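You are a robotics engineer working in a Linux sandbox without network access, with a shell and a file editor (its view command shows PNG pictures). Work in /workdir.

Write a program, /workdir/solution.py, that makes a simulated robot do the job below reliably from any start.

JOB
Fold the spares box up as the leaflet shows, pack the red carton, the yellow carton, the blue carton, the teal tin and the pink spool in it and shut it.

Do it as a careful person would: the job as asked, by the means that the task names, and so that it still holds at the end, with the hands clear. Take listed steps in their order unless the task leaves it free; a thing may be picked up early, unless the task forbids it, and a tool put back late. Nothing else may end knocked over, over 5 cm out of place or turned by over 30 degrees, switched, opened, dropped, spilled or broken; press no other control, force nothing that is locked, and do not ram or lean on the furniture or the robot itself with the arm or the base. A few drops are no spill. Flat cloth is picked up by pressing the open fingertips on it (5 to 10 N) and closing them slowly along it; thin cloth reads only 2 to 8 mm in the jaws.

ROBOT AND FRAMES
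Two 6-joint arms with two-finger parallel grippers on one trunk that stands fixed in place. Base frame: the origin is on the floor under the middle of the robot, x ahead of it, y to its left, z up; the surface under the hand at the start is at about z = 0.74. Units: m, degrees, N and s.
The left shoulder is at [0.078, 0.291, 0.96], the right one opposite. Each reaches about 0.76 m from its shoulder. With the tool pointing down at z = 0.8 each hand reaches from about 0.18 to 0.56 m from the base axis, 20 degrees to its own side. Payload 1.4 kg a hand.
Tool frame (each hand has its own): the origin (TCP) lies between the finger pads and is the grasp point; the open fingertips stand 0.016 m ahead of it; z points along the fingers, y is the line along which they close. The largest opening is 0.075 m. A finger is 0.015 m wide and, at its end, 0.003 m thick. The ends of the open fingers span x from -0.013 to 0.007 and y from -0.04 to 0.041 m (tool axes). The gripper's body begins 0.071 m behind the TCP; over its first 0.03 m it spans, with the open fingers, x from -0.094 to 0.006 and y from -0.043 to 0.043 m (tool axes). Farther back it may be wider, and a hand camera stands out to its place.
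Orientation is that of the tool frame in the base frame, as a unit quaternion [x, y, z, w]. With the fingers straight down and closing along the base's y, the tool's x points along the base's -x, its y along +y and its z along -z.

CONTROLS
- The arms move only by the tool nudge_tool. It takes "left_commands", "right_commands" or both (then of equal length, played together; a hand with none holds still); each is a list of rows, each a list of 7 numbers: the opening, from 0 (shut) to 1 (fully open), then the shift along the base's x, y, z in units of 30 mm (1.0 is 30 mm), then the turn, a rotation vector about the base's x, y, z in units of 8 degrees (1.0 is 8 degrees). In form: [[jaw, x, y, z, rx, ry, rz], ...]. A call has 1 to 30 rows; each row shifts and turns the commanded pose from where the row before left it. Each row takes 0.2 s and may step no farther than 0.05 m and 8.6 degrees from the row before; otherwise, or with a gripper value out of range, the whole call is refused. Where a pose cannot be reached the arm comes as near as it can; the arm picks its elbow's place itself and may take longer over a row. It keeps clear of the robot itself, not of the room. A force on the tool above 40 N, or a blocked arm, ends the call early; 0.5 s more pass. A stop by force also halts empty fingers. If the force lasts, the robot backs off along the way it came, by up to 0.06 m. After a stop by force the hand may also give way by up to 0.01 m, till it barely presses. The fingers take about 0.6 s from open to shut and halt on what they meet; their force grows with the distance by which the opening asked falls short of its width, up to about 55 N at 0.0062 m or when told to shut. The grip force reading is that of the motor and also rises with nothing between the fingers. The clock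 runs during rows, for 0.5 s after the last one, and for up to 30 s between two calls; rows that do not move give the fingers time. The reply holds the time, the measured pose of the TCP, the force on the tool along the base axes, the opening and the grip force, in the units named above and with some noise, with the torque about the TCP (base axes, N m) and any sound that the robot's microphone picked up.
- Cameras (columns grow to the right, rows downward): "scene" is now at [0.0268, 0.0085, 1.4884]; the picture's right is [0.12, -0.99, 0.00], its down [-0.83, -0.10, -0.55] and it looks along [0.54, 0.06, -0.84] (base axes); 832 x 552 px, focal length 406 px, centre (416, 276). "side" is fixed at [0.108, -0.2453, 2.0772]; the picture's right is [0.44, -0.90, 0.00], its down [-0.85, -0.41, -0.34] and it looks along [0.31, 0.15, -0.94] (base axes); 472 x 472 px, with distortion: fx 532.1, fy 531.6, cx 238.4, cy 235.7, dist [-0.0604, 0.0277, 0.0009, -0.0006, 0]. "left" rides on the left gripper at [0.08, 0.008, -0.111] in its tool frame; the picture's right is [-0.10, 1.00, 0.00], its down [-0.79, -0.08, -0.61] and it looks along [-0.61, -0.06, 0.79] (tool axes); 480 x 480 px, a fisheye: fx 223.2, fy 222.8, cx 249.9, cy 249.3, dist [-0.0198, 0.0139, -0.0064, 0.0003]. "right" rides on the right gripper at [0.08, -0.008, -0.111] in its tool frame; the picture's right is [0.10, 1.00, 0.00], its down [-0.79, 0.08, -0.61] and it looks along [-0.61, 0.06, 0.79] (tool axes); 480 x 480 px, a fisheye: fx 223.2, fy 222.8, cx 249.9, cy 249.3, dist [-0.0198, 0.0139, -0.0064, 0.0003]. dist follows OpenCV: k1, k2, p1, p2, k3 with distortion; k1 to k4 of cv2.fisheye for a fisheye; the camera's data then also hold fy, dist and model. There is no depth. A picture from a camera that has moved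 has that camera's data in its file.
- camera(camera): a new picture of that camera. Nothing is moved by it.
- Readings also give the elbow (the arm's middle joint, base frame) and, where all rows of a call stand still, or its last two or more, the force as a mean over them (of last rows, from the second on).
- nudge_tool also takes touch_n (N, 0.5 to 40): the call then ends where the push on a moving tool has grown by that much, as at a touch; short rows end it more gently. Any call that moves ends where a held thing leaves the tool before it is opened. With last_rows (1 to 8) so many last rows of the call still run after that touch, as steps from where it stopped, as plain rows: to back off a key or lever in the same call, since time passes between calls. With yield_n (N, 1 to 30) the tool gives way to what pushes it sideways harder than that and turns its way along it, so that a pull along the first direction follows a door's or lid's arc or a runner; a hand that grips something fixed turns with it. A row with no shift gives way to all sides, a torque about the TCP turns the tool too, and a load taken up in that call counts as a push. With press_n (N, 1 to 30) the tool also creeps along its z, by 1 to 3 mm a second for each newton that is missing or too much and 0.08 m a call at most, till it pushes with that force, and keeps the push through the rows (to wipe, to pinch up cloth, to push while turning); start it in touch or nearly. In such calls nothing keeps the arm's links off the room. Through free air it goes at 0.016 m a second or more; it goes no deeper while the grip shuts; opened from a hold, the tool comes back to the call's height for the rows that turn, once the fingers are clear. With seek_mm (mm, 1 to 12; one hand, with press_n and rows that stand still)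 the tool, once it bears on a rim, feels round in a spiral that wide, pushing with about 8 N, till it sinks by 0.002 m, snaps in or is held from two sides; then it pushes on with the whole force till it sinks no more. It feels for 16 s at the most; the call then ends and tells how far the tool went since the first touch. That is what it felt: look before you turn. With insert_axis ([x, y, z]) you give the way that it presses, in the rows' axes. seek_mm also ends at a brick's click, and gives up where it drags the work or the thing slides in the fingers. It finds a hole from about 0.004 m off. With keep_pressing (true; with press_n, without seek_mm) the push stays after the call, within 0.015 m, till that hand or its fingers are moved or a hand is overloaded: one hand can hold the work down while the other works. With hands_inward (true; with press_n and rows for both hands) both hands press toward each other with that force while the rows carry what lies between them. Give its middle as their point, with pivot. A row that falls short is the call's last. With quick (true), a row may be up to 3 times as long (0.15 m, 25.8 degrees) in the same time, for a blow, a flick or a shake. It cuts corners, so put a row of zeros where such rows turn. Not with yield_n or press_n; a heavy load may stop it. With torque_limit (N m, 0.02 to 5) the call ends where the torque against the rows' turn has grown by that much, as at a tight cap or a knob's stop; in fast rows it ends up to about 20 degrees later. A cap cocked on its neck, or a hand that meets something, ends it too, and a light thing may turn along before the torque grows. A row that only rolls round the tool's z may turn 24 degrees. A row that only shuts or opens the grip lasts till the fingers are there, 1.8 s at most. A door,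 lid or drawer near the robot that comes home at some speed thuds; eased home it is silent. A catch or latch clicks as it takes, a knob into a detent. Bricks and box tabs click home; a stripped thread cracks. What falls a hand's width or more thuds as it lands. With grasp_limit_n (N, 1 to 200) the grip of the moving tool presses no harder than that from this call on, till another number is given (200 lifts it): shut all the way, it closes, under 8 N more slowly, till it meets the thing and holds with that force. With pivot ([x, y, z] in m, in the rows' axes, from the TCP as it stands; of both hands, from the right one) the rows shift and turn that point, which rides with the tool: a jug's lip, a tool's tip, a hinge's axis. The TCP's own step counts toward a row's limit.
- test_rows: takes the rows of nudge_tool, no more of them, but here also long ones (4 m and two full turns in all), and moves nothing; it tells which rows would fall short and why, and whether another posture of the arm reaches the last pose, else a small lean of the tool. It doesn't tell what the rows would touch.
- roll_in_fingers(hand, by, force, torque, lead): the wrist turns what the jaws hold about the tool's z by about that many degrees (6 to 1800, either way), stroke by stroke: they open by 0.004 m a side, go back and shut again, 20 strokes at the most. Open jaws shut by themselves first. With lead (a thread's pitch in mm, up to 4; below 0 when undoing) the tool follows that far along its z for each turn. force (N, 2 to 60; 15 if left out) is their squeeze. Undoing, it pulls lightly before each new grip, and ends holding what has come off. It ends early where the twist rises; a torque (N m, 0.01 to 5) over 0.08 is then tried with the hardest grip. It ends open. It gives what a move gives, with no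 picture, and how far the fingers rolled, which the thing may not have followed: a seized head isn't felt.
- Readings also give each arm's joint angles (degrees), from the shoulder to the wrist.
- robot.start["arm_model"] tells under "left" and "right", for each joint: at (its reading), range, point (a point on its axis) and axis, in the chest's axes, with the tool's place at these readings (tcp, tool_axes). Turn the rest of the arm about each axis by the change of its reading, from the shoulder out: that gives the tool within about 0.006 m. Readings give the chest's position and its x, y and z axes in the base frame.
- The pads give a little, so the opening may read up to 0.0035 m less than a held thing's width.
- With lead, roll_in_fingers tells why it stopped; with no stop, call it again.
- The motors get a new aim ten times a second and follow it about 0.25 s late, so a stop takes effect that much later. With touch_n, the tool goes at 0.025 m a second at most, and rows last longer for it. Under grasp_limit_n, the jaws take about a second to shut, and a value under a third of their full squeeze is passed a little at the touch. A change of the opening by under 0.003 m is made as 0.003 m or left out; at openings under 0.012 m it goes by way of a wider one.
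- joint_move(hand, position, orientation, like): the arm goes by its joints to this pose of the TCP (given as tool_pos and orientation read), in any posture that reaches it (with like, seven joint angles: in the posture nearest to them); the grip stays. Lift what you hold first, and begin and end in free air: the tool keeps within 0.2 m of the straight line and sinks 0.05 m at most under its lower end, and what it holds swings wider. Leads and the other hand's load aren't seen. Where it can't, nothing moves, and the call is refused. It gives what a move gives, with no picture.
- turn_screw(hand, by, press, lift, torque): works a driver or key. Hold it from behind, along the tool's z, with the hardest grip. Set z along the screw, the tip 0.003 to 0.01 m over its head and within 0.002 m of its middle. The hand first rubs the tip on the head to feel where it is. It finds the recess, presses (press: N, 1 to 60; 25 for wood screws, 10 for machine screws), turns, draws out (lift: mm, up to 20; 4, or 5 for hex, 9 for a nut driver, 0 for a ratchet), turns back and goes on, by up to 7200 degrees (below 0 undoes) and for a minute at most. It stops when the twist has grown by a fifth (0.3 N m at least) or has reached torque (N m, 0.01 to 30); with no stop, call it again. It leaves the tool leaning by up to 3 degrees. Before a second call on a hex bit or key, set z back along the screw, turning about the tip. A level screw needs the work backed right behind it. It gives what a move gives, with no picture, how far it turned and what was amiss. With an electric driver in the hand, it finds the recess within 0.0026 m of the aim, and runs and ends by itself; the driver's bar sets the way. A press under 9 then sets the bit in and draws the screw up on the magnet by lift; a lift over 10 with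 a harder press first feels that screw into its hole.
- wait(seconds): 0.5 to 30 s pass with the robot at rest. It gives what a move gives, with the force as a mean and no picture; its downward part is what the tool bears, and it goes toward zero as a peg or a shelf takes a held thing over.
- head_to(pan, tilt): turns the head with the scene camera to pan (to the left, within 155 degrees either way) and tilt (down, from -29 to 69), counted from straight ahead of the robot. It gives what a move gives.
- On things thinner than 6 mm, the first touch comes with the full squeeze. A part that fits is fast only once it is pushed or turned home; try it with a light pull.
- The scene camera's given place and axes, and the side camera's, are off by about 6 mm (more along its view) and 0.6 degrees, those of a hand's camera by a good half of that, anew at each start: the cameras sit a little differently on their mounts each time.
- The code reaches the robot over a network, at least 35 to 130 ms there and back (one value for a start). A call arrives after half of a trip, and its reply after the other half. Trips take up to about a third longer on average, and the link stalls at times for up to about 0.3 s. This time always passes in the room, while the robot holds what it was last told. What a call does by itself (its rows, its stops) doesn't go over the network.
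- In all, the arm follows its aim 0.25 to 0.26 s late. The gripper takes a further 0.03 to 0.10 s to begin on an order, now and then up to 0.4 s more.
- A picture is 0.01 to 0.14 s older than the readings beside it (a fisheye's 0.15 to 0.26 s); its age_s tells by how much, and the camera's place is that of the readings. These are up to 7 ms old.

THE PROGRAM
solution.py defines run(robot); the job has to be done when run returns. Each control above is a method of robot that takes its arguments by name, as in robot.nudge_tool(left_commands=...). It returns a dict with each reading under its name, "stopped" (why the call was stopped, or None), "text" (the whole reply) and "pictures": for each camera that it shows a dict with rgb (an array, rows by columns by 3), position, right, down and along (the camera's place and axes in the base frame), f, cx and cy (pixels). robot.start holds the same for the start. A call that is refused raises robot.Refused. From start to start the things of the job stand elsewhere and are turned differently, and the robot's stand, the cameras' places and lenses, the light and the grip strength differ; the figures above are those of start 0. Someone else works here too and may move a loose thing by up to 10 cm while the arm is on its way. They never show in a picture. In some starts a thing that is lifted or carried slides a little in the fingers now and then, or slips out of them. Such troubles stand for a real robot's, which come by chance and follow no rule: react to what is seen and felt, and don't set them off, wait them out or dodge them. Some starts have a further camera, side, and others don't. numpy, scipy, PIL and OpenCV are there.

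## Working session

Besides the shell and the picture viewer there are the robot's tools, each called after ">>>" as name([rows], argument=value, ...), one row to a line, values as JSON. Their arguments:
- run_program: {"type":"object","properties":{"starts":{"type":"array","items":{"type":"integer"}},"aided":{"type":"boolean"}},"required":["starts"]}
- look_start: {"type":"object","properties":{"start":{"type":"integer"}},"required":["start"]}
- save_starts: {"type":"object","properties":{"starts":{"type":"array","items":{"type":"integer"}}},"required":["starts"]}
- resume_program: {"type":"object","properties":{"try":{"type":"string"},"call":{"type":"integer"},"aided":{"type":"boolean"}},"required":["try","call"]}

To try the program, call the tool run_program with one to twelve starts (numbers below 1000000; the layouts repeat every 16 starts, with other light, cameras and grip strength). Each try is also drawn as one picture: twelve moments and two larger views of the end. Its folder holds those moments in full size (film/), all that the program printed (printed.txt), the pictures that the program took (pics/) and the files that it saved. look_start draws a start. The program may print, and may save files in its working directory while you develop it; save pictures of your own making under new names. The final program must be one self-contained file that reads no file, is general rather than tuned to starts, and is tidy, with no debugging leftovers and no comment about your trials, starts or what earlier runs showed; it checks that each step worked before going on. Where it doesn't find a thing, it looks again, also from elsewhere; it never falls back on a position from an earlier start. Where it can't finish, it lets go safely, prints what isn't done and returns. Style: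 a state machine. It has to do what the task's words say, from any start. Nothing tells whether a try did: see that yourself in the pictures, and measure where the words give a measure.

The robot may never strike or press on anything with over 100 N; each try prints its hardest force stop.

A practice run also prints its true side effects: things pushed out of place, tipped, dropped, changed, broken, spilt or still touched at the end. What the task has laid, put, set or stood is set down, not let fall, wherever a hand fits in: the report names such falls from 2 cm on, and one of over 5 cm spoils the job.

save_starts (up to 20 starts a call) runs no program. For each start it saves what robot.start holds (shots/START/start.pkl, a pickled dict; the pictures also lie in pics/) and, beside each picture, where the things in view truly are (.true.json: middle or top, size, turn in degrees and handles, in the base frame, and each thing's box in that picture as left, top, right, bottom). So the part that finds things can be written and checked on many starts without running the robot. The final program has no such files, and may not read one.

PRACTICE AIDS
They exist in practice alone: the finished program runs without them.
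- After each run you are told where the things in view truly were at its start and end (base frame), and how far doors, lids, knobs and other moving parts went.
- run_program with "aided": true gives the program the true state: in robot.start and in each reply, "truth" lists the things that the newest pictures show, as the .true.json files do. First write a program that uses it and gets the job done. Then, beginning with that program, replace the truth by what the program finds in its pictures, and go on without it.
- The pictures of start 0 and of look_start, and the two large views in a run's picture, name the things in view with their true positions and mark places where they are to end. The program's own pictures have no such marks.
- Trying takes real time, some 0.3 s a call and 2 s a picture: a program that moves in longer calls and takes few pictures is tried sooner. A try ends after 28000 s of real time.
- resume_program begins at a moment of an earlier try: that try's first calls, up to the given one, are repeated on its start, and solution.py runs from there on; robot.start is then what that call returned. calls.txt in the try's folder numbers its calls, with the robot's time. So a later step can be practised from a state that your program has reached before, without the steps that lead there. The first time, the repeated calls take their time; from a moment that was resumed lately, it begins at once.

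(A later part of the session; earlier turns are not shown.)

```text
truly, at the start (base frame, m): spares box middle [0.413, -0.247, 0.741], turned 170.0 degrees; red carton middle [0.326, 0.074, 0.751], turned -84.0 degrees; spares box inside top [0.413, -0.249, 0.743], turned 170.0 degrees; yellow carton middle [0.417, 0.09, 0.751], turned -68.0 degrees; blue carton middle [0.488, 0.055, 0.751], turned -92.0 degrees; teal tin middle [0.322, 0.175, 0.751], turned -80.0 degrees; pink spool middle [0.418, 0.175, 0.748], turned -83.0 degrees; spares box right side middle [0.289, -0.224, 0.741], turned to 0.0 degrees (shut 90.0, open 0.0); spares box right front ear middle [0.31, -0.109, 0.741], turned to -0.0 degrees (shut 90.0, open 0.0); spares box front wall middle [0.434, -0.133, 0.741], turned to -0.0 degrees (shut 90.0, open 0.0); spares box wall top middle [0.439, -0.105, 0.741], turned to -0.0 degrees (shut 90.0, open 0.0); spares box inner wall middle [0.444, -0.078, 0.741], turned to 0.0 degrees (shut 90.0, open 0.0); spares box right back ear middle [0.268, -0.338, 0.741], turned to 0.0 degrees (shut 90.0, open 0.0); spares box back wall middle [0.392, -0.361, 0.741], turned to -0.0 degrees (shut 90.0, open 0.0); spares box left side middle [0.537, -0.27, 0.741], turned to 0.0 degrees (shut 90.0, open 0.0); spares box left front ear middle [0.558, -0.154, 0.741], turned to -0.0 degrees (shut 90.0, open 0.0)
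truly, at the end (base frame, m): spares box middle [0.399, -0.084, 0.741], turned 168.0 degrees; red carton middle [0.405, -0.052, 0.754], turned -102.0 degrees; spares box inside top [0.398, -0.086, 0.743], turned 168.0 degrees; yellow carton middle [0.348, -0.042, 0.754], turned -101.0 degrees; blue carton middle [0.462, -0.068, 0.754], turned -102.0 degrees; teal tin middle [0.349, -0.118, 0.754], turned -123.0 degrees; pink spool middle [0.424, -0.136, 0.751], turned -142.0 degrees
truly, parts that move: spares box right side turns from 90 (shut) to 0 (open) degrees: 0 at the start, 0 to 160.9 on the way, 90 at the end; spares box right front ear turns from 90 (shut) to 0 (open) degrees: -0 at the start, -78.1 to 156.2 on the way, 89.6 at the end; spares box front wall turns from 90 (shut) to 0 (open) degrees: -0 at the start, -2.4 to 90.6 on the way, 89.4 at the end; spares box wall top turns from 90 (shut) to 0 (open) degrees: -0 at the start, -0.3 to 97.7 on the way, 90.1 at the end; spares box inner wall turns from 90 (shut) to 0 (open) degrees: 0 at the start, 0 to 103.7 on the way, 89.1 at the end; spares box right back ear turns from 90 (shut) to 0 (open) degrees: 0 at the start, -78 to 160.5 on the way, 89.4 at the end; spares box back wall turns from 90 (shut) to 0 (open) degrees: -0 at the start, -0.6 to 90.5 on the way, 87.4 at the end; spares box left side turns from 90 (shut) to 0 (open) degrees: 0 at the start, 0 to 158.1 on the way, 89.7 at the end
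The box is folded, packed and shut.

start 32: the program ran to its end; ended at 1779 s after 748 calls; force stops 0; side effects: none; picture: runs/097_start32/film.png
truly, at the start (base frame, m): spares box middle [0.514, -0.141, 0.741], turned 178.0 degrees; red carton middle [0.42, 0.109, 0.751], turned -93.0 degrees; spares box inside top [0.514, -0.143, 0.743], turned 178.0 degrees; yellow carton middle [0.506, 0.129, 0.751], turned -91.0 degrees; blue carton middle [0.632, 0.176, 0.751], turned -105.0 degrees; teal tin middle [0.469, 0.219, 0.751], turned -87.0 degrees; pink spool middle [0.538, 0.212, 0.748], turned -97.0 degrees; spares box right side middle [0.388, -0.136, 0.741], turned to 0.0 degrees (shut 90.0, open 0.0); spares box right front ear middle [0.393, -0.019, 0.741], turned to -0.0 degrees (shut 90.0, open 0.0); spares box right back ear middle [0.384, -0.252, 0.741], turned to 0.0 degrees (shut 90.0, open 0.0); spares box front wall middle [0.519, -0.025, 0.741], turned to -0.0 degrees (shut 90.0, open 0.0); spares box back wall middle [0.51, -0.257, 0.741], turned to -0.0 degrees (shut 90.0, open 0.0); spares box wall top middle [0.52, 0.003, 0.741], turned to -0.0 degrees (shut 90.0, open 0.0); spares box right lid wing middle [0.39, -0.367, 0.741], turned to 0.0 degrees (shut 90.0, open 0.0); spares box inner wall middle [0.521, 0.03, 0.741], turned to 0.0 degrees (shut 90.0, open 0.0); spares box lid middle [0.506, -0.368, 0.741], turned to 0.0 degrees (shut 90.0, open 0.0)
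truly, at the end (base frame, m): spares box middle [0.41, -0.072, 0.741], turned 171.0 degrees; red carton middle [0.418, -0.041, 0.754], turned -99.0 degrees; yellow carton middle [0.361, -0.032, 0.754], turned -98.0 degrees; blue carton middle [0.476, -0.051, 0.754], turned 83.0 degrees; teal tin middle [0.363, -0.107, 0.754], turned -160.0 degrees; pink spool middle [0.439, -0.121, 0.751], turned -161.0 degrees
truly, parts that move: spares box right side turns from 90 (shut) to 0 (open) degrees: 0 at the start, 0 to 160.8 on the way, 89.8 at the end; spares box right front ear turns from 90 (shut) to 0 (open) degrees: -0 at the start, -77.8 to 154.8 on the way, 89.6 at the end; spares box right back ear turns from 90 (shut) to 0 (open) degrees: 0 at the start, -77.8 to 161.5 on the way, 89.6 at the end; spares box front wall turns from 90 (shut) to 0 (open) degrees: -0 at the start, -2.3 to 90.6 on the way, 89.4 at the end; spares box back wall turns from 90 (shut) to 0 (open) degrees: -0 at the start, -0.4 to 90.5 on the way, 89.7 at the end; spares box wall top turns from 90 (shut) to 0 (open) degrees: -0 at the start, -0.4 to 98 on the way, 87.2 at the end; spares box right lid wing turns from 90 (shut) to 0 (open) degrees: 0 at the start, 0 to 157.3 on the way, 90.7 at the end; spares box inner wall turns from 90 (shut) to 0 (open) degrees: 0 at the start, 0 to 110.2 on the way, 92 at the end
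Trouble while packing the spares: stopped in row 7 (left hand): the held thing left the tool; the commanded pose is now the measured one
Trouble while packing the spares: the yellow carton isn't where it was seen
Trouble while packing the spares: stopped in row 5 (left hand): the held thing left the tool; the commanded pose is now the measured one
The box is folded, packed and shut.

start 33: the program ran to its end; ended at 349 s after 183 calls; force stops 0; side effects: none; picture: runs/097_start33/film.png
truly, at the start (base frame, m): spares box middle [0.468, -0.151, 0.741], turned -179.0 degrees; red carton middle [0.32, 0.16, 0.751], turned -66.0 degrees; spares box inside top [0.468, -0.152, 0.743], turned -179.0 degrees; yellow carton middle [0.444, 0.179, 0.751], turned -77.0 degrees; blue carton middle [0.558, 0.137, 0.751], turned -65.0 degrees; teal tin middle [0.356, 0.261, 0.751], turned -65.0 degrees; pink spool middle [0.491, 0.278, 0.748], turned -62.0 degrees; spares box right front ear middle [0.339, -0.036, 0.741], turned to -0.0 degrees (shut 90.0, open 0.0); spares box right side middle [0.342, -0.153, 0.741], turned to 0.0 degrees (shut 90.0, open 0.0); spares box front wall middle [0.465, -0.035, 0.741], turned to -0.0 degrees (shut 90.0, open 0.0); spares box wall top middle [0.465, -0.007, 0.741], turned to -0.0 degrees (shut 90.0, open 0.0); spares box inner wall middle [0.464, 0.021, 0.741], turned to 0.0 degrees (shut 90.0, open 0.0); spares box right back ear middle [0.344, -0.269, 0.741], turned to 0.0 degrees (shut 90.0, open 0.0); spares box back wall middle [0.47, -0.267, 0.741], turned to -0.0 degrees (shut 90.0, open 0.0); spares box left front ear middle [0.591, -0.031, 0.741], turned to -0.0 degrees (shut 90.0, open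 0.0); spares box left side middle [0.594, -0.148, 0.741], turned to 0.0 degrees (shut 90.0, open 0.0)
truly, at the end (base frame, m): spares box middle [0.468, -0.151, 0.741], turned -179.0 degrees; red carton middle [0.32, 0.16, 0.751], turned -66.0 degrees; spares box inside top [0.468, -0.152, 0.743], turned -179.0 degrees; yellow carton middle [0.444, 0.179, 0.751], turned -77.0 degrees; blue carton middle [0.558, 0.137, 0.751], turned -65.0 degrees; teal tin middle [0.356, 0.261, 0.751], turned -65.0 degrees; pink spool middle [0.491, 0.278, 0.748], turned -62.0 degrees; spares box right lid wing middle [0.356, -0.384, 0.741], turned to 0.0 degrees (shut 90.0, open 0.0); spares box lid flap middle [0.475, -0.485, 0.741], turned to 0.0 degrees (shut 90.0, open 0.0); spares box lid middle [0.472, -0.378, 0.741], turned to 0.0 degrees (shut 90.0, open 0.0); spares box right back ear middle [0.344, -0.269, 0.741], turned to 0.0 degrees (shut 90.0, open 0.0); spares box back wall middle [0.47, -0.267, 0.741], turned to -0.0 degrees (shut 90.0, open 0.0)
truly, parts that move: spares box right front ear turns from 90 (shut) to 0 (open) degrees: -0 at the start, -0 to -0 on the way, -0 at the end; spares box right side turns from 90 (shut) to 0 (open) degrees: 0 at the start, 0 to 0 on the way, 0 at the end; spares box front wall turns from 90 (shut) to 0 (open) degrees: -0 at the start, -0 to -0 on the way, -0 at the end; spares box wall top turns from 90 (shut) to 0 (open) degrees: -0 at the start, -0 to -0 on the way, -0 at the end; spares box inner wall turns from 90 (shut) to 0 (open) degrees: 0 at the start, 0 to 0 on the way, 0 at the end; spares box right back ear turns from 90 (shut) to 0 (open) degrees: 0 at the start, 0 to 0 on the way, 0 at the end; spares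 box back wall turns from 90 (shut) to 0 (open) degrees: -0 at the start, -0 to -0 on the way, -0 at the end; spares box left front ear turns from 90 (shut) to 0 (open) degrees: -0 at the start, -0 to -0 on the way, -0 at the end
Not done: calibrating the arms, raising the sides, folding the ears in, raising the front wall, rolling the inner wall over, locking the tabs, raising the lid, folding the wings, folding the flap, packing the spares, shutting the lid

start 34: the program ran to its end; ended at 1566 s after 682 calls; force stops 1, the hardest at 40 N; side effects: none; picture: runs/097_start34/film.png
truly, at the start (base frame, m): spares box middle [0.495, -0.096, 0.741], turned -175.0 degrees; red carton middle [0.392, 0.19, 0.751], turned -72.0 degrees; spares box inside top [0.495, -0.098, 0.743], turned -175.0 degrees; yellow carton middle [0.468, 0.182, 0.751], turned -104.0 degrees; blue carton middle [0.556, 0.165, 0.751], turned -125.0 degrees; teal tin middle [0.44, 0.273, 0.751], turned -89.0 degrees; pink spool middle [0.574, 0.274, 0.748], turned -110.0 degrees; spares box right side middle [0.369, -0.107, 0.741], turned to 0.0 degrees (shut 90.0, open 0.0); spares box right front ear middle [0.359, 0.01, 0.741], turned to -0.0 degrees (shut 90.0, open 0.0); spares box right back ear middle [0.379, -0.222, 0.741], turned to 0.0 degrees (shut 90.0, open 0.0); spares box front wall middle [0.485, 0.02, 0.741], turned to -0.0 degrees (shut 90.0, open 0.0); spares box wall top middle [0.482, 0.048, 0.741], turned to -0.0 degrees (shut 90.0, open 0.0); spares box inner wall middle [0.48, 0.075, 0.741], turned to 0.0 degrees (shut 90.0, open 0.0); spares box back wall middle [0.505, -0.212, 0.741], turned to -0.0 degrees (shut 90.0, open 0.0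); spares box right lid wing middle [0.399, -0.336, 0.741], turned to 0.0 degrees (shut 90.0, open 0.0); spares box lid middle [0.514, -0.322, 0.741], turned to 0.0 degrees (shut 90.0, open 0.0)
truly, at the end (base frame, m): spares box middle [0.455, -0.065, 0.741], turned -175.0 degrees; red carton middle [0.452, -0.032, 0.754], turned -83.0 degrees; spares box inside top [0.455, -0.067, 0.743], turned -175.0 degrees; yellow carton middle [0.394, -0.041, 0.754], turned 96.0 degrees; blue carton middle [0.513, -0.027, 0.754], turned 97.0 degrees; teal tin middle [0.415, -0.108, 0.754], turned -147.0 degrees; pink spool middle [0.491, -0.101, 0.751], turned -141.0 degrees
truly, parts that move: spares box right side turns from 90 (shut) to 0 (open) degrees: 0 at the start, 0 to 161.4 on the way, 90.7 at the end; spares box right front ear turns from 90 (shut) to 0 (open) degrees: -0 at the start, -78.9 to 156 on the way, 89.6 at the end; spares box right back ear turns from 90 (shut) to 0 (open) degrees: 0 at the start, -77 to 162.2 on the way, 89.6 at the end; spares box front wall turns from 90 (shut) to 0 (open) degrees: -0 at the start, -1.5 to 90.6 on the way, 89.4 at the end; spares box wall top turns from 90 (shut) to 0 (open) degrees: -0 at the start, -0.2 to 98.3 on the way, 88.4 at the end; spares box inner wall turns from 90 (shut) to 0 (open) degrees: 0 at the start, 0 to 108 on the way, 90.8 at the end; spares box back wall turns from 90 (shut) to 0 (open) degrees: -0 at the start, -0.4 to 90.5 on the way, 89.2 at the end; spares box right lid wing turns from 90 (shut) to 0 (open) degrees: 0 at the start, -0.6 to 157.8 on the way, 90.3 at the end
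The box is folded, packed and shut.

start 35: the program ran to its end; ended at 1689 s after 734 calls; force stops 0; side effects: none; picture: runs/097_start35/film.png
truly, at the start (base frame, m): spares box middle [0.398, -0.148, 0.741], turned 167.0 degrees; red carton middle [0.271, 0.108, 0.751], turned -90.0 degrees; spares box inside top [0.398, -0.149, 0.743], turned 167.0 degrees; yellow carton middle [0.364, 0.141, 0.751], turned -80.0 degrees; blue carton middle [0.513, 0.09, 0.751], turned -108.0 degrees; teal tin middle [0.359, 0.225, 0.751], turned -117.0 degrees; pink spool middle [0.44, 0.189, 0.748], turned -122.0 degrees; spares box right side middle [0.275, -0.118, 0.741], turned to 0.0 degrees (shut 90.0, open 0.0); spares box right front ear middle [0.303, -0.004, 0.741], turned to -0.0 degrees (shut 90.0, open 0.0); spares box front wall middle [0.425, -0.034, 0.741], turned to -0.0 degrees (shut 90.0, open 0.0); spares box wall top middle [0.432, -0.007, 0.741], turned to -0.0 degrees (shut 90.0, open 0.0); spares box right back ear middle [0.249, -0.231, 0.741], turned to 0.0 degrees (shut 90.0, open 0.0); spares box inner wall middle [0.438, 0.019, 0.741], turned to 0.0 degrees (shut 90.0, open 0.0); spares box back wall middle [0.371, -0.261, 0.741], turned to -0.0 degrees (shut 90.0, open 0.0); spares box left side middle [0.521, -0.177, 0.741], turned to 0.0 degrees (shut 90.0, open 0.0); spares box left front ear middle [0.548, -0.063, 0.741], turned to -0.0 degrees (shut 90.0, open 0.0)
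truly, at the end (base frame, m): spares box middle [0.378, -0.072, 0.741], turned -172.0 degrees; red carton middle [0.38, -0.039, 0.754], turned -84.0 degrees; yellow carton middle [0.317, -0.049, 0.754], turned -80.0 degrees; blue carton middle [0.436, -0.035, 0.754], turned 98.0 degrees; teal tin middle [0.343, -0.121, 0.754], turned -165.0 degrees; pink spool middle [0.42, -0.109, 0.751], turned -163.0 degrees
truly, parts that move: spares box right side turns from 90 (shut) to 0 (open) degrees: 0 at the start, 0 to 161.3 on the way, 89.4 at the end; spares box right front ear turns from 90 (shut) to 0 (open) degrees: -0 at the start, -78.9 to 156.6 on the way, 89.6 at the end; spares box front wall turns from 90 (shut) to 0 (open) degrees: -0 at the start, -2.7 to 90.5 on the way, 89.4 at the end; spares box wall top turns from 90 (shut) to 0 (open) degrees: -0 at the start, -0.1 to 98.2 on the way, 87.6 at the end; spares box right back ear turns from 90 (shut) to 0 (open) degrees: 0 at the start, -78.9 to 160 on the way, 89.6 at the end; spares box inner wall turns from 90 (shut) to 0 (open) degrees: 0 at the start, 0 to 110.6 on the way, 91.6 at the end; spares box back wall turns from 90 (shut) to 0 (open) degrees: -0 at the start, -1.7 to 90.5 on the way, 89.6 at the end; spares box left side turns from 90 (shut) to 0 (open) degrees: 0 at the start, 0 to 160.6 on the way, 89.2 at the end
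Trouble while packing the spares: the red carton isn't where it was seen
The box is folded, packed and shut.

start 47: the program ran to its end; ended at 2323 s after 1073 calls; force stops 1, the hardest at 40 N; side effects: none; picture: runs/097_start47/film.png
truly, at the start (base frame, m): spares box middle [0.413, -0.247, 0.741], turned 170.0 degrees; red carton middle [0.326, 0.074, 0.751], turned -84.0 degrees; spares box inside top [0.413, -0.249, 0.743], turned 170.0 degrees; yellow carton middle [0.417, 0.09, 0.751], turned -68.0 degrees; blue carton middle [0.488, 0.055, 0.751], turned -92.0 degrees; teal tin middle [0.322, 0.175, 0.751], turned -80.0 degrees; pink spool middle [0.418, 0.175, 0.748], turned -83.0 degrees; spares box right side middle [0.289, -0.224, 0.741], turned to 0.0 degrees (shut 90.0, open 0.0); spares box right front ear middle [0.31, -0.109, 0.741], turned to -0.0 degrees (shut 90.0, open 0.0); spares box front wall middle [0.434, -0.133, 0.741], turned to -0.0 degrees (shut 90.0, open 0.0); spares box wall top middle [0.439, -0.105, 0.741], turned to -0.0 degrees (shut 90.0, open 0.0); spares box inner wall middle [0.444, -0.078, 0.741], turned to 0.0 degrees (shut 90.0, open 0.0); spares box right back ear middle [0.268, -0.338, 0.741], turned to 0.0 degrees (shut 90.0, open 0.0); spares box back wall middle [0.392, -0.361, 0.741], turned to -0.0 degrees (shut 90.0, open 0.0); spares box left side middle [0.537, -0.27, 0.741], turned to 0.0 degrees (shut 90.0, open 0.0); spares box left front ear middle [0.558, -0.154, 0.741], turned to -0.0 degrees (shut 90.0, open 0.0)
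truly, at the end (base frame, m): spares box middle [0.431, -0.106, 0.741], turned 162.0 degrees; red carton middle [0.438, -0.077, 0.754], turned -109.0 degrees; spares box inside top [0.431, -0.108, 0.743], turned 162.0 degrees; yellow carton middle [0.386, -0.059, 0.754], turned -108.0 degrees; blue carton middle [0.498, -0.1, 0.754], turned -106.0 degrees; teal tin middle [0.377, -0.134, 0.754], turned -133.0 degrees; pink spool middle [0.449, -0.159, 0.751], turned -132.0 degrees; spares box lid middle [0.401, -0.197, 0.862], turned to 56.8 degrees (shut 90.0, open 0.0); spares box right lid wing middle [0.315, -0.149, 0.859], turned to 89.3 degrees (shut 90.0, open 0.0); spares box back wall middle [0.398, -0.208, 0.761], turned to 51.1 degrees (shut 90.0, open 0.0); spares box lid flap middle [0.415, -0.157, 0.957], turned to 33.7 degrees (shut 90.0, open 0.0)
truly, parts that move: spares box right side turns from 90 (shut) to 0 (open) degrees: 0 at the start, 0 to 161.3 on the way, 89.7 at the end; spares box right front ear turns from 90 (shut) to 0 (open) degrees: -0 at the start, -78.9 to 158 on the way, 89.6 at the end; spares box front wall turns from 90 (shut) to 0 (open) degrees: -0 at the start, -2 to 90.5 on the way, 89.4 at the end; spares box wall top turns from 90 (shut) to 0 (open) degrees: -0 at the start, -0.3 to 97.2 on the way, 89 at the end; spares box inner wall turns from 90 (shut) to 0 (open) degrees: 0 at the start, 0 to 105.3 on the way, 90.2 at the end; spares box right back ear turns from 90 (shut) to 0 (open) degrees: 0 at the start, -78.9 to 160.9 on the way, 89.2 at the end; spares box back wall turns from 90 (shut) to 0 (open) degrees: -0 at the start, -0.7 to 90.6 on the way, 51.1 at the end; spares box left side turns from 90 (shut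) to 0 (open) degrees: 0 at the start, 0 to 157.7 on the way, 89.7 at the end
Trouble while raising the sides: stopped in row 9 (right hand): the force on the tool passed its limit at 40 N (the readings are from after the stop); the commanded pose is now the measured one
Trouble while shutting the lid: the wings don't go into the box
Trouble while shutting the lid: the wings don't go into the box
Trouble while shutting the lid: spares are still to be seen
Trouble while shutting the lid: the box doesn't look as it should
Trouble while shutting the lid: the box doesn't look as it should
Trouble while shutting the lid: the box doesn't look as it should
Trouble while shutting the lid: the flap doesn't go into the box
Trouble while shutting the lid: the box doesn't look as it should
Trouble while shutting the lid: the box doesn't look as it should
Not done: shutting the lid
```

```bash
cd /workdir; ./sm 97 | cut -c1-900; grep "cal \|look" runs/097_start33/log.txt | cut -c1-200
```

```text
16:  Sn9 Sn94 Sf-0 ~ Sf91 BEf86,Sf88 ~ BEn88,Sn89 ~ FEf85,Sf88 ~ FEn89(84),Sn88 IW16 FW36,IW19 !348click FW90,WT80,IW106(97) FW90,WT82(91),IW98(88) ~ BW32,L6 ~ Wf91,BW36,L8 ~ Wn56,BW35,L8 ~ Wn90,BW36,L6 Fl74,BW24,L9 R Y B T P L67 BW89,L82,Fl92 BW92,L91,Fl88 END 665 t=1568 cpu 180 SHUT
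17:  Sn10 Sn90 Sf1 ~ ~ Sf89 BEf85,Sf88 ~ BEn87,Sn88 ~ FEf86,Sf88 FEn13,Sn89 FEn85,Sn88 IW13 FW30(37),IW29(16) ~ !381click FW90,WT81,IW102(97) FW90,WT83(90),IW96(89) ~ BW33,L7 ~ Wf88,BW37,L8 ~ Wn54,BW38,L7 ~ Wn92,BW38,L5 Fl80(75),BW24,L7 ~R Y ~B T P L57(64) BW90,L86,Fl37 L75 BW89,L87,Fl48 L75 BW91,L85,Fl47 <<the flap doesn't go into the box shut_lid..doesn't go into the box shut_lid>> BW52,L51,Fl51 L51(83) <<the box doesn't look as it should look<look<shut_l.. as it should look<look<shut_lid>> BW53,L52,Fl55 L84 BW89,L87,Fl37 L83 BW90,L88,Fl35 L86 BW91,L87,Fl36 <<the flap doesn't go into the box shut_lid..doesn't go into the box shut_lid>> BW53,L50,Fl46 L73 BW90,L87,Fl37 L85 BW90,L87,Fl35 L84 BW90,L87,Fl36 <<the flap doesn't go into the box shut_lid..doesn't go into the box shut_lid>> BW54,L50,Fl45 L82 BW90,L87,Fl35 L86 BW90,L87,Fl34 L85 BW90,L88,Fl33 <<the flap doesn't go into the box shu
18:  Sn9 Sn92 Sf0 ~ Sf88 BEf87,Sf87 ~ BEn91(86),Sn88 ~ FEf85,Sf87 ~ FEn83,Sn87 IW9 FW38,IW13 ~ !357click FW90,WT78,IW103(98) FW89,WT83(89),IW97(90) ~ BW33,L7 ~ Wf89,BW37,L8 ~ Wn57,BW36,L8 ~ Wn92,BW36,L7 Fl74,BW23,L9 ~R Y ~B T P L50(44) BW90,L50(60),Fl74 L60(54) BW91,L74,Fl85 L68 BW87,L84,Fl93 BW90,L93,Fl88 END 742 t=1730 cpu 183 SHUT
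19:  Sf6 Sf89 Sn6 Sn82(90) Sn88(94) BEf91(85),Sf88 BEn25(20),Sn88 BEn98(86),Sn86 FEf19,Sf89 FEf93(85),Sf89 ~ FEn89(84),Sn87 IW11 FW36,IW12 <<stopped in row 18 (left hand): the held thing left..ed one play<move<go<go<roll_over>> FW55,WT10(52),IW23(18) FW52,WT52(57),IW22(16) !450['stopped in row 1 (right hand): the force on the tool passed its limi !454click FW88,WT79,IW103 FW90,WT80(90),IW99(90) ~ BW33,L6 ~ Wf87,BW35,L7 ~ Wn59,BW38,L7 ~ Wn89,BW38,L5 Fl86(75),BW23,L8 R <<the red carton isn't where it was seen close_look<..t was seen close_look<pack_spare>> R Y ~B T P L65 BW77(87),L96(85),Fl68(92) L96(83) <<the box doesn't look as it should look<look<shut_l.. as it should look<look<shut_lid>> BW54,L48,Fl87(75) L83 BW93,L84,Fl41 L84 <<the box doesn't look as it should look<look<shut_l.. as it should look<look<shut_lid>> BW55,L50,Fl60 L50(81) <<the box doesn't look as it should look<look<shut
29:  Sn8 Sn65(87) Sn88(95) Sf-0 ~ Sf90 BEf90,Sf86 ~ BEn83,Sn87 ~ FEf83,Sf85 ~ FEn80,Sn88 FEn84,Sn89 IW11 FW36,IW18 FW89,WT78,IW102 !411click FW91,WT84(89),IW95(90) ~ BW32,L7 ~ Wf91,BW36,L8 ~ Wn56,BW38,L6 ~ Wn89,BW38,L4 Fl77,BW23,L7 R <<the red carton isn't where it was seen close_look<..t was seen close_look<pack_spare>> R Y ~B T P L57 BW88,L81,Fl99 BW90,L91,Fl88 END 743 t=1728 cpu 194 SHUT
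31:  Sn7 Sn91 Sf2 Sf8 Sf91 ~ BEf89,Sf89 ~ BEn89,Sn87 ~ FEf28,Sf88 FEf88,Sf89 ~ FEn84,Sn87 IW10 FW36,IW15 !375['stopped in row 2 (right hand): the force on the tool passed its limi !379click FW89,WT76(84),IW102(95) FW91,WT87,IW94(89) ~ BW33,L6 ~ Wf87,BW37,L7 ~ Wn61,BW35,L8 ~ Wn90,BW38,L2 Fl78,BW26,L6 R Y B T P L60 BW90,L80,Fl91 BW88,L93,Fl88 END 701 t=1644 cpu 184 SHUT
32:  Sn7 Sn93 Sf-1 ~ Sf88 BEf88,Sf86 ~ BEn89,Sn87 ~ FEf86,Sf86 ~ FEn83,Sn89 IW9(14) FW34,IW14 FW88,WT76,IW102 !363click FW89,WT86,IW95(89) ~ BW32,L6 Wf61,BW35,L7 ~ Wf90,BW36,L7 ~ Wn58,BW36,L8 ~ Wn91,BW37,L6 Fl79,BW26,L6 R Y <<stopped in row 7 (left hand): the held thing left ..d one play<move<go<go<pack_spare>> Y <<the yellow carton isn't where it was seen close_lo..t was seen close_look<pack_spare>> Y B T <<stopped in row 5 (left hand): the held thing left ..d one play<move<go<go<pack_spare>> T P L66 BW87,L85,Fl92 BW90,L92,Fl88 END 748 t=1778 cpu 200 SHUT
33: END 183 t=349 cpu 30 CALIBRATE
34:  Sn7 Sn91 Sf-0 ~ Sf88 BEf89,Sf87 ~ BEn87,Sn89 ~ FEf85,Sf86 ~ FEn84,Sn88 IW10 FW36,IW14 !339['stopped in row 19 (right hand): the force on the tool passed its lim !354click FW88,WT75(80),IW102 FW89,WT85(90),IW95(90) ~ BW34,L7 ~ Wf91,BW37,L8 ~ Wn57,BW37,L8 ~ Wn92,BW37,L6 Fl74,BW24,L9 ~R Y B T P L64 BW86,L87,Fl91 BW89,L93,Fl89 END 682 t=1565 cpu 170 SHUT
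35:  Sf10 Sf90 Sn10 Sn89 BEf88,Sf89 BEn18,Sn88 BEn89,Sn87 FEf20,Sf89 FEf87,Sf88 FEn29,Sn87 ~ FEn84,Sn90 IW10 FW37,IW18 ~ !388click FW88,WT75,IW104 FW89,WT88,IW94(89) ~ BW31,L8 ~ Wf90,BW37,L7 ~ Wn53,BW36,L8 ~ Wn90,BW37,L6 Fl78,BW24,L7 R <<the red carton isn't where it was seen close_look<..t was seen close_look<pack_spare>> R Y ~B T P L59 BW92,L81,Fl92 BW91,L91,Fl88 END 734 t=1688 cpu 174 SHUT
43:  Sn5 Sn11 Sn90 Sf1 ~ Sf8 Sf91 ~ BEf89,Sf89 ~ BEn89,Sn88 ~ FEf35,Sf91 FEf86,Sf88 ~ FEn84,Sn89 IW8 FW37,IW13 FW88,WT77,IW102 !430click FW90,WT88,IW92 ~ BW30,L9 ~ Wf89,BW35,L8 ~ Wn58,BW36,L7 ~ Wn90,BW37,L5 Fl78,BW22,L7 R Y ~B T P L65 BW87,L86,Fl91 BW88,L95,Fl88 END 748 t=1763 cpu 171 SHUT
47:  Sn7 Sn93 !112['stopped in row 9 (right hand): the force on the tool passed its limi <<stopped in row 9 (right hand): the force on the to..play<move<go<go<pinch<start_side>> Sf-0 Sf5 Sf90 ~ BEf89,Sf89 ~ BEn89,Sn87 ~ FEf31,Sf90 FEf85,Sf89 ~ FEn84,Sn88 IW9(14) FW37,IW18 !384click FW87,WT74(82),IW99 FW93,WT87,IW93 ~ BW31,L8 Wf59(65),BW35,L7 ~ Wf87(92),BW37,L8 ~ Wn58,BW36,L8 ~ Wn91,BW37,L6 Fl74,BW23,L9 R Y B T P L65 BW90,L81,Fl90 BW83,L101(94),Fl88 L71(93) BW83(88),L100(93),Fl65(87) L80(93) BW82(88),L101(93),Fl62(87) L46(93) <<the wings don't go into the box shut_lid..s don't go into the box shut_lid>> BW80(88),L103(93),Fl88 <<the wings don't go into the box swing_lid<shut_lid.. into the box swing_lid<shut_lid>> BW86(53),L97(57),Fl88(75) <<spares are still to be seen..UBLE spares are still to be seen>> BW54,L55,Fl62(75) L55(82) <<the box doesn't look as it should look<look<shut_l.. as it
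# 29 cal left True (12, np.float64(0.86)) [-0.2  1.2  0.9 -1.  -0.2 -2.3  0.2 -0.2 -0.3  1.5  2.9 -1.2  0.1 -1.5 -0.4 14.5 -4.4 11.2]
    30 look 0 193 0.93 d[0 0 0] err[8 -8 0]  0s
# 55 cal right False (6, np.float64(1.01)) [-1.   1.2  0.9 -4.7 -1.1  4.2  0.1 -0.   0.1 -2.2 -0.3  1.  -0.2 -1.7 -0.1 -2.2 -8.3 13.4]
    56 look 1 192 0.93 d[0 0 0] err[8 -8 0]  0s
# 79 cal right False (6, np.float64(0.92)) [-1.   1.   0.5 -4.1 -0.8  4.1 -0.2  0.2  0.  -2.5 -0.8  0.3  0.  -1.5 -0.1 -2.5 -5.8 11.3]
    80 look 2 193 0.93 d[0 0 0] err[8 -8 0]  0s
# 105 cal right False (3, np.float64(0.61)) [-1.   1.2  0.9 -3.9 -1.3  4.2 -0.  -0.3  0.  -1.4 -0.5  0.3 -0.3 -2.5  0.   0.2 -9.1 12. ]
    106 look 3 193 0.93 d[0 0 0] err[8 -8 0]  0s
# 131 cal right False (4, np.float64(0.77)) [-0.9  0.9 -0.  -3.5 -0.9  4.3  0.1  0.1  0.1 -2.4 -0.2  0.2 -0.1 -1.6 -0.1 -3.3 -7.6  7.6]
    132 look 4 194 0.94 d[0 0 0] err[8 -8 0]  0s
# 155 cal right False (5, np.float64(0.63)) [-0.8  1.1  0.  -3.9 -0.7  4.2  0.1 -0.1  0.  -2.  -0.1  0.3 -0.  -1.1 -0.  -5.  -8.8  9.4]
    156 look 5 192 0.93 d[0 0 0] err[8 -8 0]  0s
# 181 cal right False (6, np.float64(0.81)) [-1.   0.2  0.2 -3.4 -0.9  4.3  0.   0.1  0.1 -2.5 -0.4  0.2 -0.3 -1.2 -0.1 -3.7 -7.1  3.7]
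    182 look 6 194 0.94 d[0 0 0] err[8 -8 0]  0s
```

```bash
cd /workdir; ./sh1 97 17 shut 1 60
```

```text
@ 689 shut t=1639
= shut_lid back 0.5/0 [10 30 20 15 35] at [370 -124 10]  
692 look 83 209 0.97 d[0 0 0] err[1 -7 0] 
693 tak3 L[0 88 30] off[-1 1 -1] F[0 0 0] w40.2 
694 clo1 L[0 88 30] off[-1 2 -3] F[0 -1 0] w9.0 g37 IW=90 FW=90
696 swi15 R[0 -285 70] off[-1 -1 -1] F[2 -2 0] w0.0 g37 
697 swi16 R[0 -66 173] off[1 4 2] F[1 -1 1] w0.0 g37 L=18 BW=87
698 lea1 L[0 88 30] off[-1 2 -4] F[-1 1 0] w35.7 WT=89 FW=89
700 swi23 L[0 144 99] off[0 0 -1] F[-1 -1 0] w32.7 
701 swi25 R[0 -40 142] off[0 1 1] F[-1 0 2] w39.9 L=29 BW=90
702 swi25 R[0 -38 117] off[1 2 1] F[0 0 2] w70.2 L=36 BEn=90 BEf=90 box=[368 -107 11]
703 swi25 R[0 -41 92] off[1 3 3] F[-1 0 3] w73.2 L=47
704 swi25 R[0 -44 72] off[0 3 1] F[0 1 3] w73.2 L=64
705 swi28 L[0 144 99] off[0 0 -1] F[1 0 -1] w32.7 
706 shu13 R[0 -44 74] off[0 2 -2] F[1 -2 1] w55.5 box=[367 -106 11]
# 708 look 84 138 0.90 d[0 8 0] err[2 -10 -1] L 57(64)
709 tuc4 L[0 115 148] off[2 1 -3] F[0 1 -2] w32.7 
713 tuc6 L[0 69 118] off[0 2 2] F[0 1 2] w32.7 g1 L=69 BEn=89 BW=88 BEf=89
714 tuc9 L[0 58 111]off[0 10 -8]F[-1 5 1] R[0 -44 84]off[-2 -4 -11]F[1 -1 -3] L=77 BW=86 box=[369 -112 11]
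715 tuc9 L[0 43 111]off[0 22 -14]F[-1 8 2] R[0 -44 84]off[-2 -6 -13]F[0 -3 0] L=79 box=[370 -115 11]
716 tuc9 L[0 53 88]off[0 14 0]F[0 8 8] R[0 -44 69]off[-1 -8 -5]F[-1 -4 3] L=82 box=[370 -117 11]
717 tuc9 L[0 55 75]off[0 12 12]F[-3 13 16] R[0 -44 67]off[-1 -8 -2]F[-3 -4 7] Fl=73
718 tuc9 L[0 57 58]off[4 4 28]F[-3 15 19] R[0 -44 64]off[1 -14 0]F[-2 -8 6] box=[374 -123 10]
719 tuc9 L[-2 59 42]off[6 1 42]F[-5 23 29] R[0 -44 61]off[1 -14 3]F[-1 -9 12] Fl=72
720 tuc11 R[0 -44 57] off[1 -14 7] F[-2 -9 12] w55.5 
721 tuc12 L[0 144 99] off[1 0 0] F[1 0 0] w32.7 Fl=40 L=86 BEn=90 BW=90 BEf=90 Wf=89 box=[374 -117 11]
# 723 look 85 131 0.80 d[4 -9 0] err[0 -7 -1] BW 90(90) L 86(86) Fl 37(40)
724 shu13 R[0 -44 74] off[-2 2 -7] F[1 -1 0] w55.5 Wn=90 Fl=44 L=75 box=[373 -115 11]
# 726 look 86 125 0.80 d[-1 3 0] err[0 -6 -1] L 75(75)
727 tuc4 L[0 132 114] off[1 0 0] F[-1 3 0] w32.7 
730 tuc6 L[1 85 84] off[0 1 1] F[0 0 2] w32.7 Fl=52 L=79 BW=88
731 tuc9 L[1 74 81]off[-1 8 -6]F[-1 4 1] R[0 -44 69]off[-1 -1 -5]F[1 -2 1] Fl=67 L=83 BEn=89 BW=86 BEf=89
732 tuc9 L[1 63 82]off[0 17 -8]F[-1 7 2] R[0 -44 69]off[-1 -3 -6]F[1 -2 1] Fl=68 box=[373 -117 11]
733 tuc9 L[1 54 84]off[0 23 -12]F[0 9 4] R[0 -44 69]off[-1 -5 -7]F[0 -3 2] Fl=66 L=84 BW=87 box=[374 -120 11]
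734 tuc9 L[0 55 80]off[1 21 -10]F[1 7 6] R[0 -44 67]off[0 -6 -5]F[1 -4 3] Fl=64 box=[374 -121 11]
735 tuc9 L[0 57 73]off[1 20 -6]F[0 7 5] R[0 -44 64]off[0 -7 -3]F[-3 -5 6] Fl=60 L=85 box=[375 -122 11]
736 tuc9 L[-1 59 64]off[2 18 0]F[-1 9 8] R[0 -44 61]off[0 -7 -2]F[-1 -3 4] Fl=55 L=87 FW=90
737 tuc11 R[0 -44 57] off[0 -7 2] F[-3 -4 7] w55.8 g2 
738 tuc12 L[0 144 99] off[2 0 0] F[0 -1 1] w32.7 Fl=50 L=85 BEn=90 FW=89 BW=90 BEf=90
# 740 look 87 136 0.83 d[1 -7 0] err[0 -5 -1] BW 89(90) L 87(85) Fl 48(50)
741 shu13 R[0 -44 74] off[-1 0 -7] F[2 0 1] w55.5 L=75 box=[375 -121 11]
# 743 look 88 123 0.90 d[0 0 0] err[0 -6 -1] L 75(75)
744 tuc4 L[0 132 114] off[0 1 1] F[-1 1 0] w32.7 
747 tuc6 L[0 85 85] off[-1 3 -2] F[1 2 1] w32.7 Fl=53 L=78
748 tuc9 L[0 74 81]off[-1 8 -8]F[0 5 1] R[0 -44 69]off[-1 -2 -5]F[0 -1 1] Fl=67 L=84 BEn=89 BW=86 BEf=89 box=[375 -122 11]
749 tuc9 L[1 62 83]off[-2 15 -9]F[0 5 0] R[0 -44 69]off[-1 -5 -7]F[0 -1 1] box=[376 -125 11]
750 tuc9 L[1 54 85]off[-2 23 -13]F[0 7 3] R[0 -44 69]off[0 -6 -7]F[0 -3 2] Fl=66 box=[376 -126 11]
751 tuc9 L[2 55 81]off[-3 21 -9]F[0 8 5] R[0 -44 67]off[0 -6 -5]F[-1 -3 4] 
752 tuc9 L[2 57 73]off[-3 19 -6]F[-2 8 6] R[0 -44 64]off[0 -7 -3]F[1 -3 4] Fl=60 L=85 BW=87 box=[377 -128 11]
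753 tuc9 L[3 59 64]off[-3 18 -1]F[-1 8 9] R[0 -44 61]off[0 -7 -2]F[-1 -3 4] Fl=54 L=87 WT=88 IW=91 FW=90
754 tuc11 R[0 -44 57] off[0 -7 2] F[-1 -5 8] w55.8 g2 
755 tuc12 L[0 144 99] off[0 1 -2] F[1 -1 0] w32.7 Fl=50 L=85 BEn=90 FW=89 BW=90 BEf=90 box=[376 -125 11]
# 757 look 89 124 0.84 d[1 -5 0] err[1 -7 -1] BW 91(90) L 85(85) Fl 47(50)
# TROUBLE the flap doesn't go into the box shut_lid
```

```bash
cd /workdir; for s in 16 29 32 18; do echo "-- $s"; ./sh1 97 $s shut 1 70 | sed -n '/shu13/,$p' | sed 's/ BE[nf]=[0-9]*//g; s/ box=.*//' | head -$([ $s = 18 ] && echo 32 || echo 12); done
```

```text
-- 16
640 shu13 R[0 -44 74] off[-1 1 -4] F[0 -1 2] w56.2 L=67
# 642 look 75 147 0.95 d[-1 8 0] err[-4 -10 -1] L 67(67)
643 tuc4 L[0 128 124] off[0 1 -1] F[-5 0 0] w32.8 
646 tuc6 L[0 83 93] off[1 0 2] F[-2 2 1] w32.8 Fl=78 L=69
647 tuc9 L[0 72 88]off[0 5 -6]F[-2 3 0] R[0 -44 73]off[-2 -2 -5]F[0 -2 1] Fl=96 L=73
648 tuc9 L[0 61 90]off[0 6 -6]F[-6 5 1] R[0 -44 73]off[-2 -2 -5]F[0 -2 3] Fl=118 L=74 BW=89
649 tuc9 L[0 61 83]off[-1 6 -6]F[-1 4 0] R[0 -44 69]off[-2 -2 -4]F[-2 -3 5] Fl=120 L=77 BW=88
650 tuc9 L[0 62 76]off[-1 5 -5]F[0 4 2] R[0 -44 67]off[-2 -2 -3]F[0 -2 4] L=80
651 tuc9 L[1 64 69]off[-1 4 -6]F[0 4 0] R[0 -44 64]off[-2 -2 -2]F[-1 -3 4] L=83 BW=87
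652 tuc9 L[1 68 62]off[-2 2 -4]F[-1 2 1] R[0 -44 61]off[-2 -2 -1]F[-1 -2 4] Fl=116 L=84
653 tuc11 R[0 -44 57] off[-2 -2 3] F[-2 -5 7] w56.2 g1 
654 tuc12 L[0 144 99] off[1 0 -1] F[2 1 0] w33.1 Fl=93 L=83 BW=88
-- 29
719 shu13 R[0 -44 74] off[-3 1 -1] F[1 -2 1] w56.1 L=57
# 721 look 85 111 0.85 d[-1 15 0] err[-1 -9 -1] L 57(57)
722 tuc4 L[0 115 148] off[0 0 0] F[-1 2 0] w32.8 
724 tuc6 L[0 70 118] off[0 1 3] F[1 1 1] w32.8 Fl=86 L=61
725 tuc9 L[0 59 111]off[-1 4 -4]F[2 0 1] R[0 -44 84]off[-4 -2 -6]F[0 -2 0] Fl=111 L=65 BW=88
726 tuc9 L[1 48 109]off[-2 4 -5]F[-1 3 0] R[0 -44 84]off[-4 -2 -6]F[2 -1 1] Fl=131
727 tuc9 L[2 63 82]off[-2 -4 2]F[-2 1 2] R[0 -44 69]off[-4 0 1]F[0 -2 2] Fl=133 L=69 BW=90
728 tuc9 L[2 70 71]off[-3 -7 4]F[-1 1 2] R[0 -44 67]off[-3 0 0]F[0 -1 2] Fl=132 L=72
729 tuc9 L[2 76 61]off[-2 -10 6]F[0 1 4] R[0 -44 64]off[-3 0 -1]F[-1 -1 3] L=76
730 tuc9 L[2 82 52]off[-2 -15 9]F[0 0 2] R[0 -44 61]off[-3 0 0]F[-1 -1 3] L=78
731 tuc11 R[0 -44 57] off[-3 0 4] F[-1 -3 6] w56.1 
732 tuc12 L[0 144 99] off[1 0 0] F[0 -1 0] w31.5 Fl=96 L=79
-- 32
722 shu13 R[0 -44 74] off[-2 1 -3] F[0 -2 0] w56.4 L=64
# 724 look 84 117 0.87 d[-1 10 0] err[6 -7 -1] L 66(64)
725 tuc4 L[0 126 128] off[-3 3 0] F[-4 1 0] w32.9 
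729 tuc6 L[2 81 98] off[-1 1 3] F[1 0 1] w32.9 Fl=80 L=66
730 tuc9 L[2 70 93]off[-2 6 -3]F[-1 3 2] R[0 -44 75]off[-2 -1 -5]F[-1 -2 1] Fl=95 L=71
731 tuc9 L[2 59 92]off[-2 6 -5]F[-3 4 1] R[0 -44 75]off[-2 -2 -6]F[-1 -3 2] Fl=118 L=74 BW=87
732 tuc9 L[2 61 82]off[-2 4 -3]F[1 4 2] R[0 -44 69]off[-3 -3 -3]F[-2 -3 4] L=79 BW=86
733 tuc9 L[2 63 74]off[-2 4 -4]F[0 3 1] R[0 -44 67]off[-2 -3 -3]F[0 -1 3] L=81
734 tuc9 L[2 65 68]off[-3 3 -4]F[1 3 3] R[0 -44 64]off[-3 -2 -2]F[0 -2 2] Fl=117 L=83
735 tuc9 L[3 69 61]off[-3 2 -5]F[0 2 0] R[0 -44 61]off[-2 -2 -1]F[0 -1 4] Fl=112 L=85 BW=87
736 tuc11 R[0 -44 57] off[-2 -2 2] F[-1 -3 7] w56.7 g2 
737 tuc12 L[0 144 99] off[-2 2 -2] F[0 -1 0] w32.9 Fl=92 L=86 BW=88
-- 18
681 shu13 R[0 -44 74] off[-2 4 0] F[0 -2 2] w56.2 L=44
# 683 look 81 116 0.64 d[-2 19 0] err[2 -12 0] L 50(44)
684 tuc4 L[0 102 164] off[-3 0 -3] F[0 1 -1] w33.0 
688 tuc6 L[6 52 126] off[-6 8 -5] F[-1 2 1] w32.8 Fl=140 L=48 BW=83
689 tuc9 L[6 41 117]off[-5 4 -7]F[-1 2 0] R[0 -44 94]off[-1 -7 -9]F[1 -3 0] Fl=127 L=27 BW=90
690 tuc9 L[6 30 120]off[-5 2 -6]F[-1 4 1] R[0 -44 94]off[-1 -8 -9]F[0 -6 4] Fl=134 L=23
691 tuc9 L[5 59 82]off[-4 -1 -3]F[2 0 0] R[0 -44 69]off[-2 -2 8]F[-1 -5 8] Fl=145 L=41
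692 tuc9 L[4 65 74]off[-3 -2 -2]F[0 1 1] R[0 -44 67]off[-1 -1 9]F[0 -5 7] Fl=144 L=44
693 tuc9 L[4 71 67]off[-3 -2 -2]F[-1 3 1] R[0 -44 64]off[-2 1 10]F[-2 -4 7] Fl=142 L=48
694 tuc9 L[3 76 59]off[-3 -2 -2]F[1 2 1] R[0 -44 61]off[-2 2 11]F[-1 -4 7] L=51
695 tuc11 R[0 -44 57] off[-2 2 15] F[-1 -5 10] w56.2 g1 
696 tuc12 L[0 144 99] off[-4 1 -3] F[1 -1 1] w33.0 Fl=76 L=60
# 698 look 82 84 0.56 d[0 0 0] err[5 -22 0] BW 90(90) L 50(60) Fl 74(76)
699 shu13 R[0 -44 74] off[-2 3 -2] F[1 -1 1] w56.2 L=54
# 701 look 83 82 0.61 d[0 11 0] err[3 -11 0] L 60(54)
702 tuc4 L[0 119 141] off[-2 1 -2] F[2 -1 -1] w33.0 
706 tuc6 L[13 46 121] off[-8 14 -11] F[-1 4 1] w33.0 g1 Wn=90 Fl=120 L=63 BW=89
707 tuc9 L[13 35 115]off[-8 12 -15]F[-2 5 1] R[0 -44 80]off[0 -6 -6]F[2 -5 2] Fl=143 L=62 BW=90
708 tuc9 L[10 41 114]off[-5 5 -12]F[1 0 0] R[0 -44 80]off[0 -6 -6]F[1 -4 4] Fl=144 L=61
709 tuc9 L[7 55 90]off[-3 -1 -4]F[1 0 0] R[0 -44 69]off[-1 -4 0]F[-1 -3 5] Fl=140 L=67
710 tuc9 L[4 63 78]off[0 -7 2]F[1 0 1] R[0 -44 67]off[0 -3 1]F[-1 -3 6] L=69
711 tuc9 L[2 71 65]off[3 -12 5]F[1 1 0] R[0 -44 64]off[-1 -2 2]F[-1 -2 2] Fl=141 L=73
712 tuc9 L[-1 80 54]off[6 -18 11]F[2 -2 1] R[0 -44 61]off[-1 0 2]F[1 -1 3] L=76
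713 tuc11 R[0 -44 57] off[-1 0 6] F[-1 -4 6] w56.2 
714 tuc12 L[0 144 99] off[-2 -1 -1] F[-1 -1 0] w31.8 Fl=84 L=75
# 716 look 84 160 0.90 d[-1 10 0] err[-1 1 0] BW 91(90) L 74(75) Fl 85(84)
717 shu13 R[0 -44 74] off[-3 0 -4] F[-1 -2 0] w56.0 L=70
# 719 look 85 121 0.84 d[0 1 0] err[-1 0 0] L 68(70)
720 tuc4 L[0 130 119] off[-3 1 0] F[-2 2 -1] w31.8 
723 tuc6 L[3 84 92] off[-3 2 -3] F[-1 0 1] w31.8 L=71
724 tuc9 L[3 73 88]off[-4 5 -6]F[-1 2 2] R[0 -44 71]off[-3 0 -3]F[-1 -1 1] Fl=100 L=74 BW=89
725 tuc9 L[4 64 87]off[-6 5 -7]F[-2 4 0] R[0 -44 71]off[-3 0 -3]F[0 -2 2] Fl=120 L=76 BW=88
```

```bash
cd /workdir; cat src/b_model.py | sed -n '1,62p'; sed -n '/^class Goal/,/^class /p' src/*.py | head -70; grep -n "^def jaw" -A8 src/*.py; grep -n "^def upright" -A8 src/*.py; sed -n '/def settle/,/def /p;/def off/,/def /p' src/i_moves.py
```

```text
# ---------------------------------------------------------------- the blank

CARD = 3.0


class Panel:
    """A rigid piece of the blank, given as it lies flat; it reaches out from its crease."""

    def __init__(self, parent, hinge, outward, corners, kinds):
        self.parent = parent
        self.hinge = vec(*hinge, CARD / 2)
        self.outward = vec(*outward, 0)
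        self.axis = np.cross(self.outward, Z)
        self.corners = np.array(corners, float)
        self.outline = np.c_[self.corners, np.full(len(corners), CARD / 2)]
        self.kinds = kinds  # a letter for each side: c its own crease, e cut edge, - neither


def strip(parent, v0, v1, half0, half1, kinds):
    corners = [(-half0, v0), (half0, v0), (half1, v1), (-half1, v1)]
    return Panel(parent, (0, v0), (0, np.sign(v1 - v0)), corners, kinds)


def cut_blank():
    panels = {
        "floor": strip(None, -91.5, 91.5, 101.5, 101.5, "----"),
        "front": strip("floor", 91.5, 140.5, 103, 103, "ce-e"),
        "top": strip("front", 140.5, 147.5, 99, 99, "c---"),
        "inner": strip("top", 147.5, 195, 98, 98, "ceee"),
        "back": strip("floor", -91.5, -140.6, 103, 103, "ce-e"),
        "lid": strip("back", -140.6, -313.5, 97, 97, "c---"),
        "flap": strip("lid", -313.5, -353, 93, 80, "ceee"),
    }
    for name, s in (("near", -1), ("far", 1)):
        def mirrored(*corners):
            return [(s * u, v) for u, v in corners]
        panels[name + " side"] = Panel(
            "floor", (s * 101.5, 0), (s, 0), mirrored((101.5, -88.5), (101.5, 88.5), (150.4, 88.5), (150.4, -88.5)), "c-e-")
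        panels[name + " front ear"] = Panel(
            name + " side", (0, 88.5), (0, 1),
            mirrored((104.5, 88.5), (148.7, 88.5), (148.7, 128), (139, 148), (104.5, 148)), "ceeee")
        panels[name + " back ear"] = Panel(
            name + " side", (0, -88.5), (0, -1),
            mirrored((104.5, -88.5), (148.7, -88.5), (148.7, -125), (138, -143.7), (104.5, -143.7)), "ceeee")
        panels[name + " wing"] = Panel(
            "lid", (s * 97, 0), (s, 0),
            mirrored((97, -305), (97, -145), (111, -149), (122, -162), (137, -189), (137, -290)), "c-eeee")
    return panels


PANELS = cut_blank()
NAMES = list(PANELS)


def panel_frames(angles):
    """For each panel the motion from where it lies flat to where the crease angles put it."""
    frames = {}
    for name, panel in PANELS.items():
        if panel.parent is None:
            frames[name] = np.eye(4)
        elif angles.get(name, 0):
            frames[name] = frames[panel.parent] @ about(panel.hinge, panel.axis * angles[name])
class Goal:
    """Puts a point of the tool (anchor) at a place, with the tool's axes, its opening and the force it exerts."""

    def __init__(self, place, axes, opening=0.0, anchor=TIP, force=(0, 0, 0)):
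        self.place, self.axes, self.opening = np.array(place, float), axes, float(opening)
        self.anchor, self.force = np.array(anchor, float), np.array(force, float)

    @property
    def tool(self):
        return pose(self.axes, self.place - self.axes @ self.anchor)

    def but(self, shift=(0, 0, 0), **changes):
        return Goal(**{**vars(self), "place": self.place + shift, **changes})

    def slack(self, shift=(0, 0, 0), **changes):
        return self.but(shift, force=(0, 0, 0), **changes)

    def back(self, distance):
        return self.slack(-distance * self.axes[:, 2])

    def moved(self, frame):
        rotation = frame[:3, :3]
        return self.but(place=apply(frame, self.place), axes=rotation @ self.axes, force=rotation @ self.force)

    def toward(self, other, share):
        def mix(a, b):
            return a + (b - a) * share
        axes = turn(rotvec(other.axes @ self.axes.T) * share) @ self.axes
        return Goal(mix(self.place, other.place), axes, mix(self.opening, other.opening),
                    mix(self.anchor, other.anchor), mix(self.force, other.force))


class Arm:
src/f_rig.py:33:def jaw(sign, width):
src/f_rig.py-34-    """The end of one finger's inner face in the tool frame."""
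src/f_rig.py-35-    return TIP + Y * sign * width / 2
src/f_rig.py-36-
src/f_rig.py-37-
src/f_rig.py-38-class Rig:
src/f_rig.py-39-    """Moves the hands to true poses and takes pictures."""
src/f_rig.py-40-
src/f_rig.py-41-    def __init__(self, robot):
src/f_rig.py:28:def upright(yaw, lean):
src/f_rig.py-29-    """Tool axes: straight down and turned by yaw, then the body leant toward u and v by so many degrees."""
src/f_rig.py-30-    return turn(np.cross(Z, (*lean[:2], 0))) @ stance(yaw)
src/f_rig.py-31-
src/f_rig.py-32-
src/f_rig.py-33-def jaw(sign, width):
src/f_rig.py-34-    """The end of one finger's inner face in the tool frame."""
src/f_rig.py-35-    return TIP + Y * sign * width / 2
src/f_rig.py-36-
    def off(self, hand, goal):
        """How far a hand is read to be from a goal."""
        return apply(inverse(self.box), self.arms[hand].at(goal.anchor)) - goal.place

    def go(self, hand, *goals, speed=40, rest=0, **options):
    def settle(self, hand, goal):
        """Brings a hand in free air right to a goal; returns the shift that this took."""
        shift = np.zeros(3)
        for _ in range(3):
            self.go(hand, goal.but(shift), speed=70, rest=1)
            miss = self.off(hand, goal)
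            if np.linalg.norm(miss) < 1.5:
                break
            shift -= 0.8 * miss
        return shift

    def trace(self, hand, goals):
```

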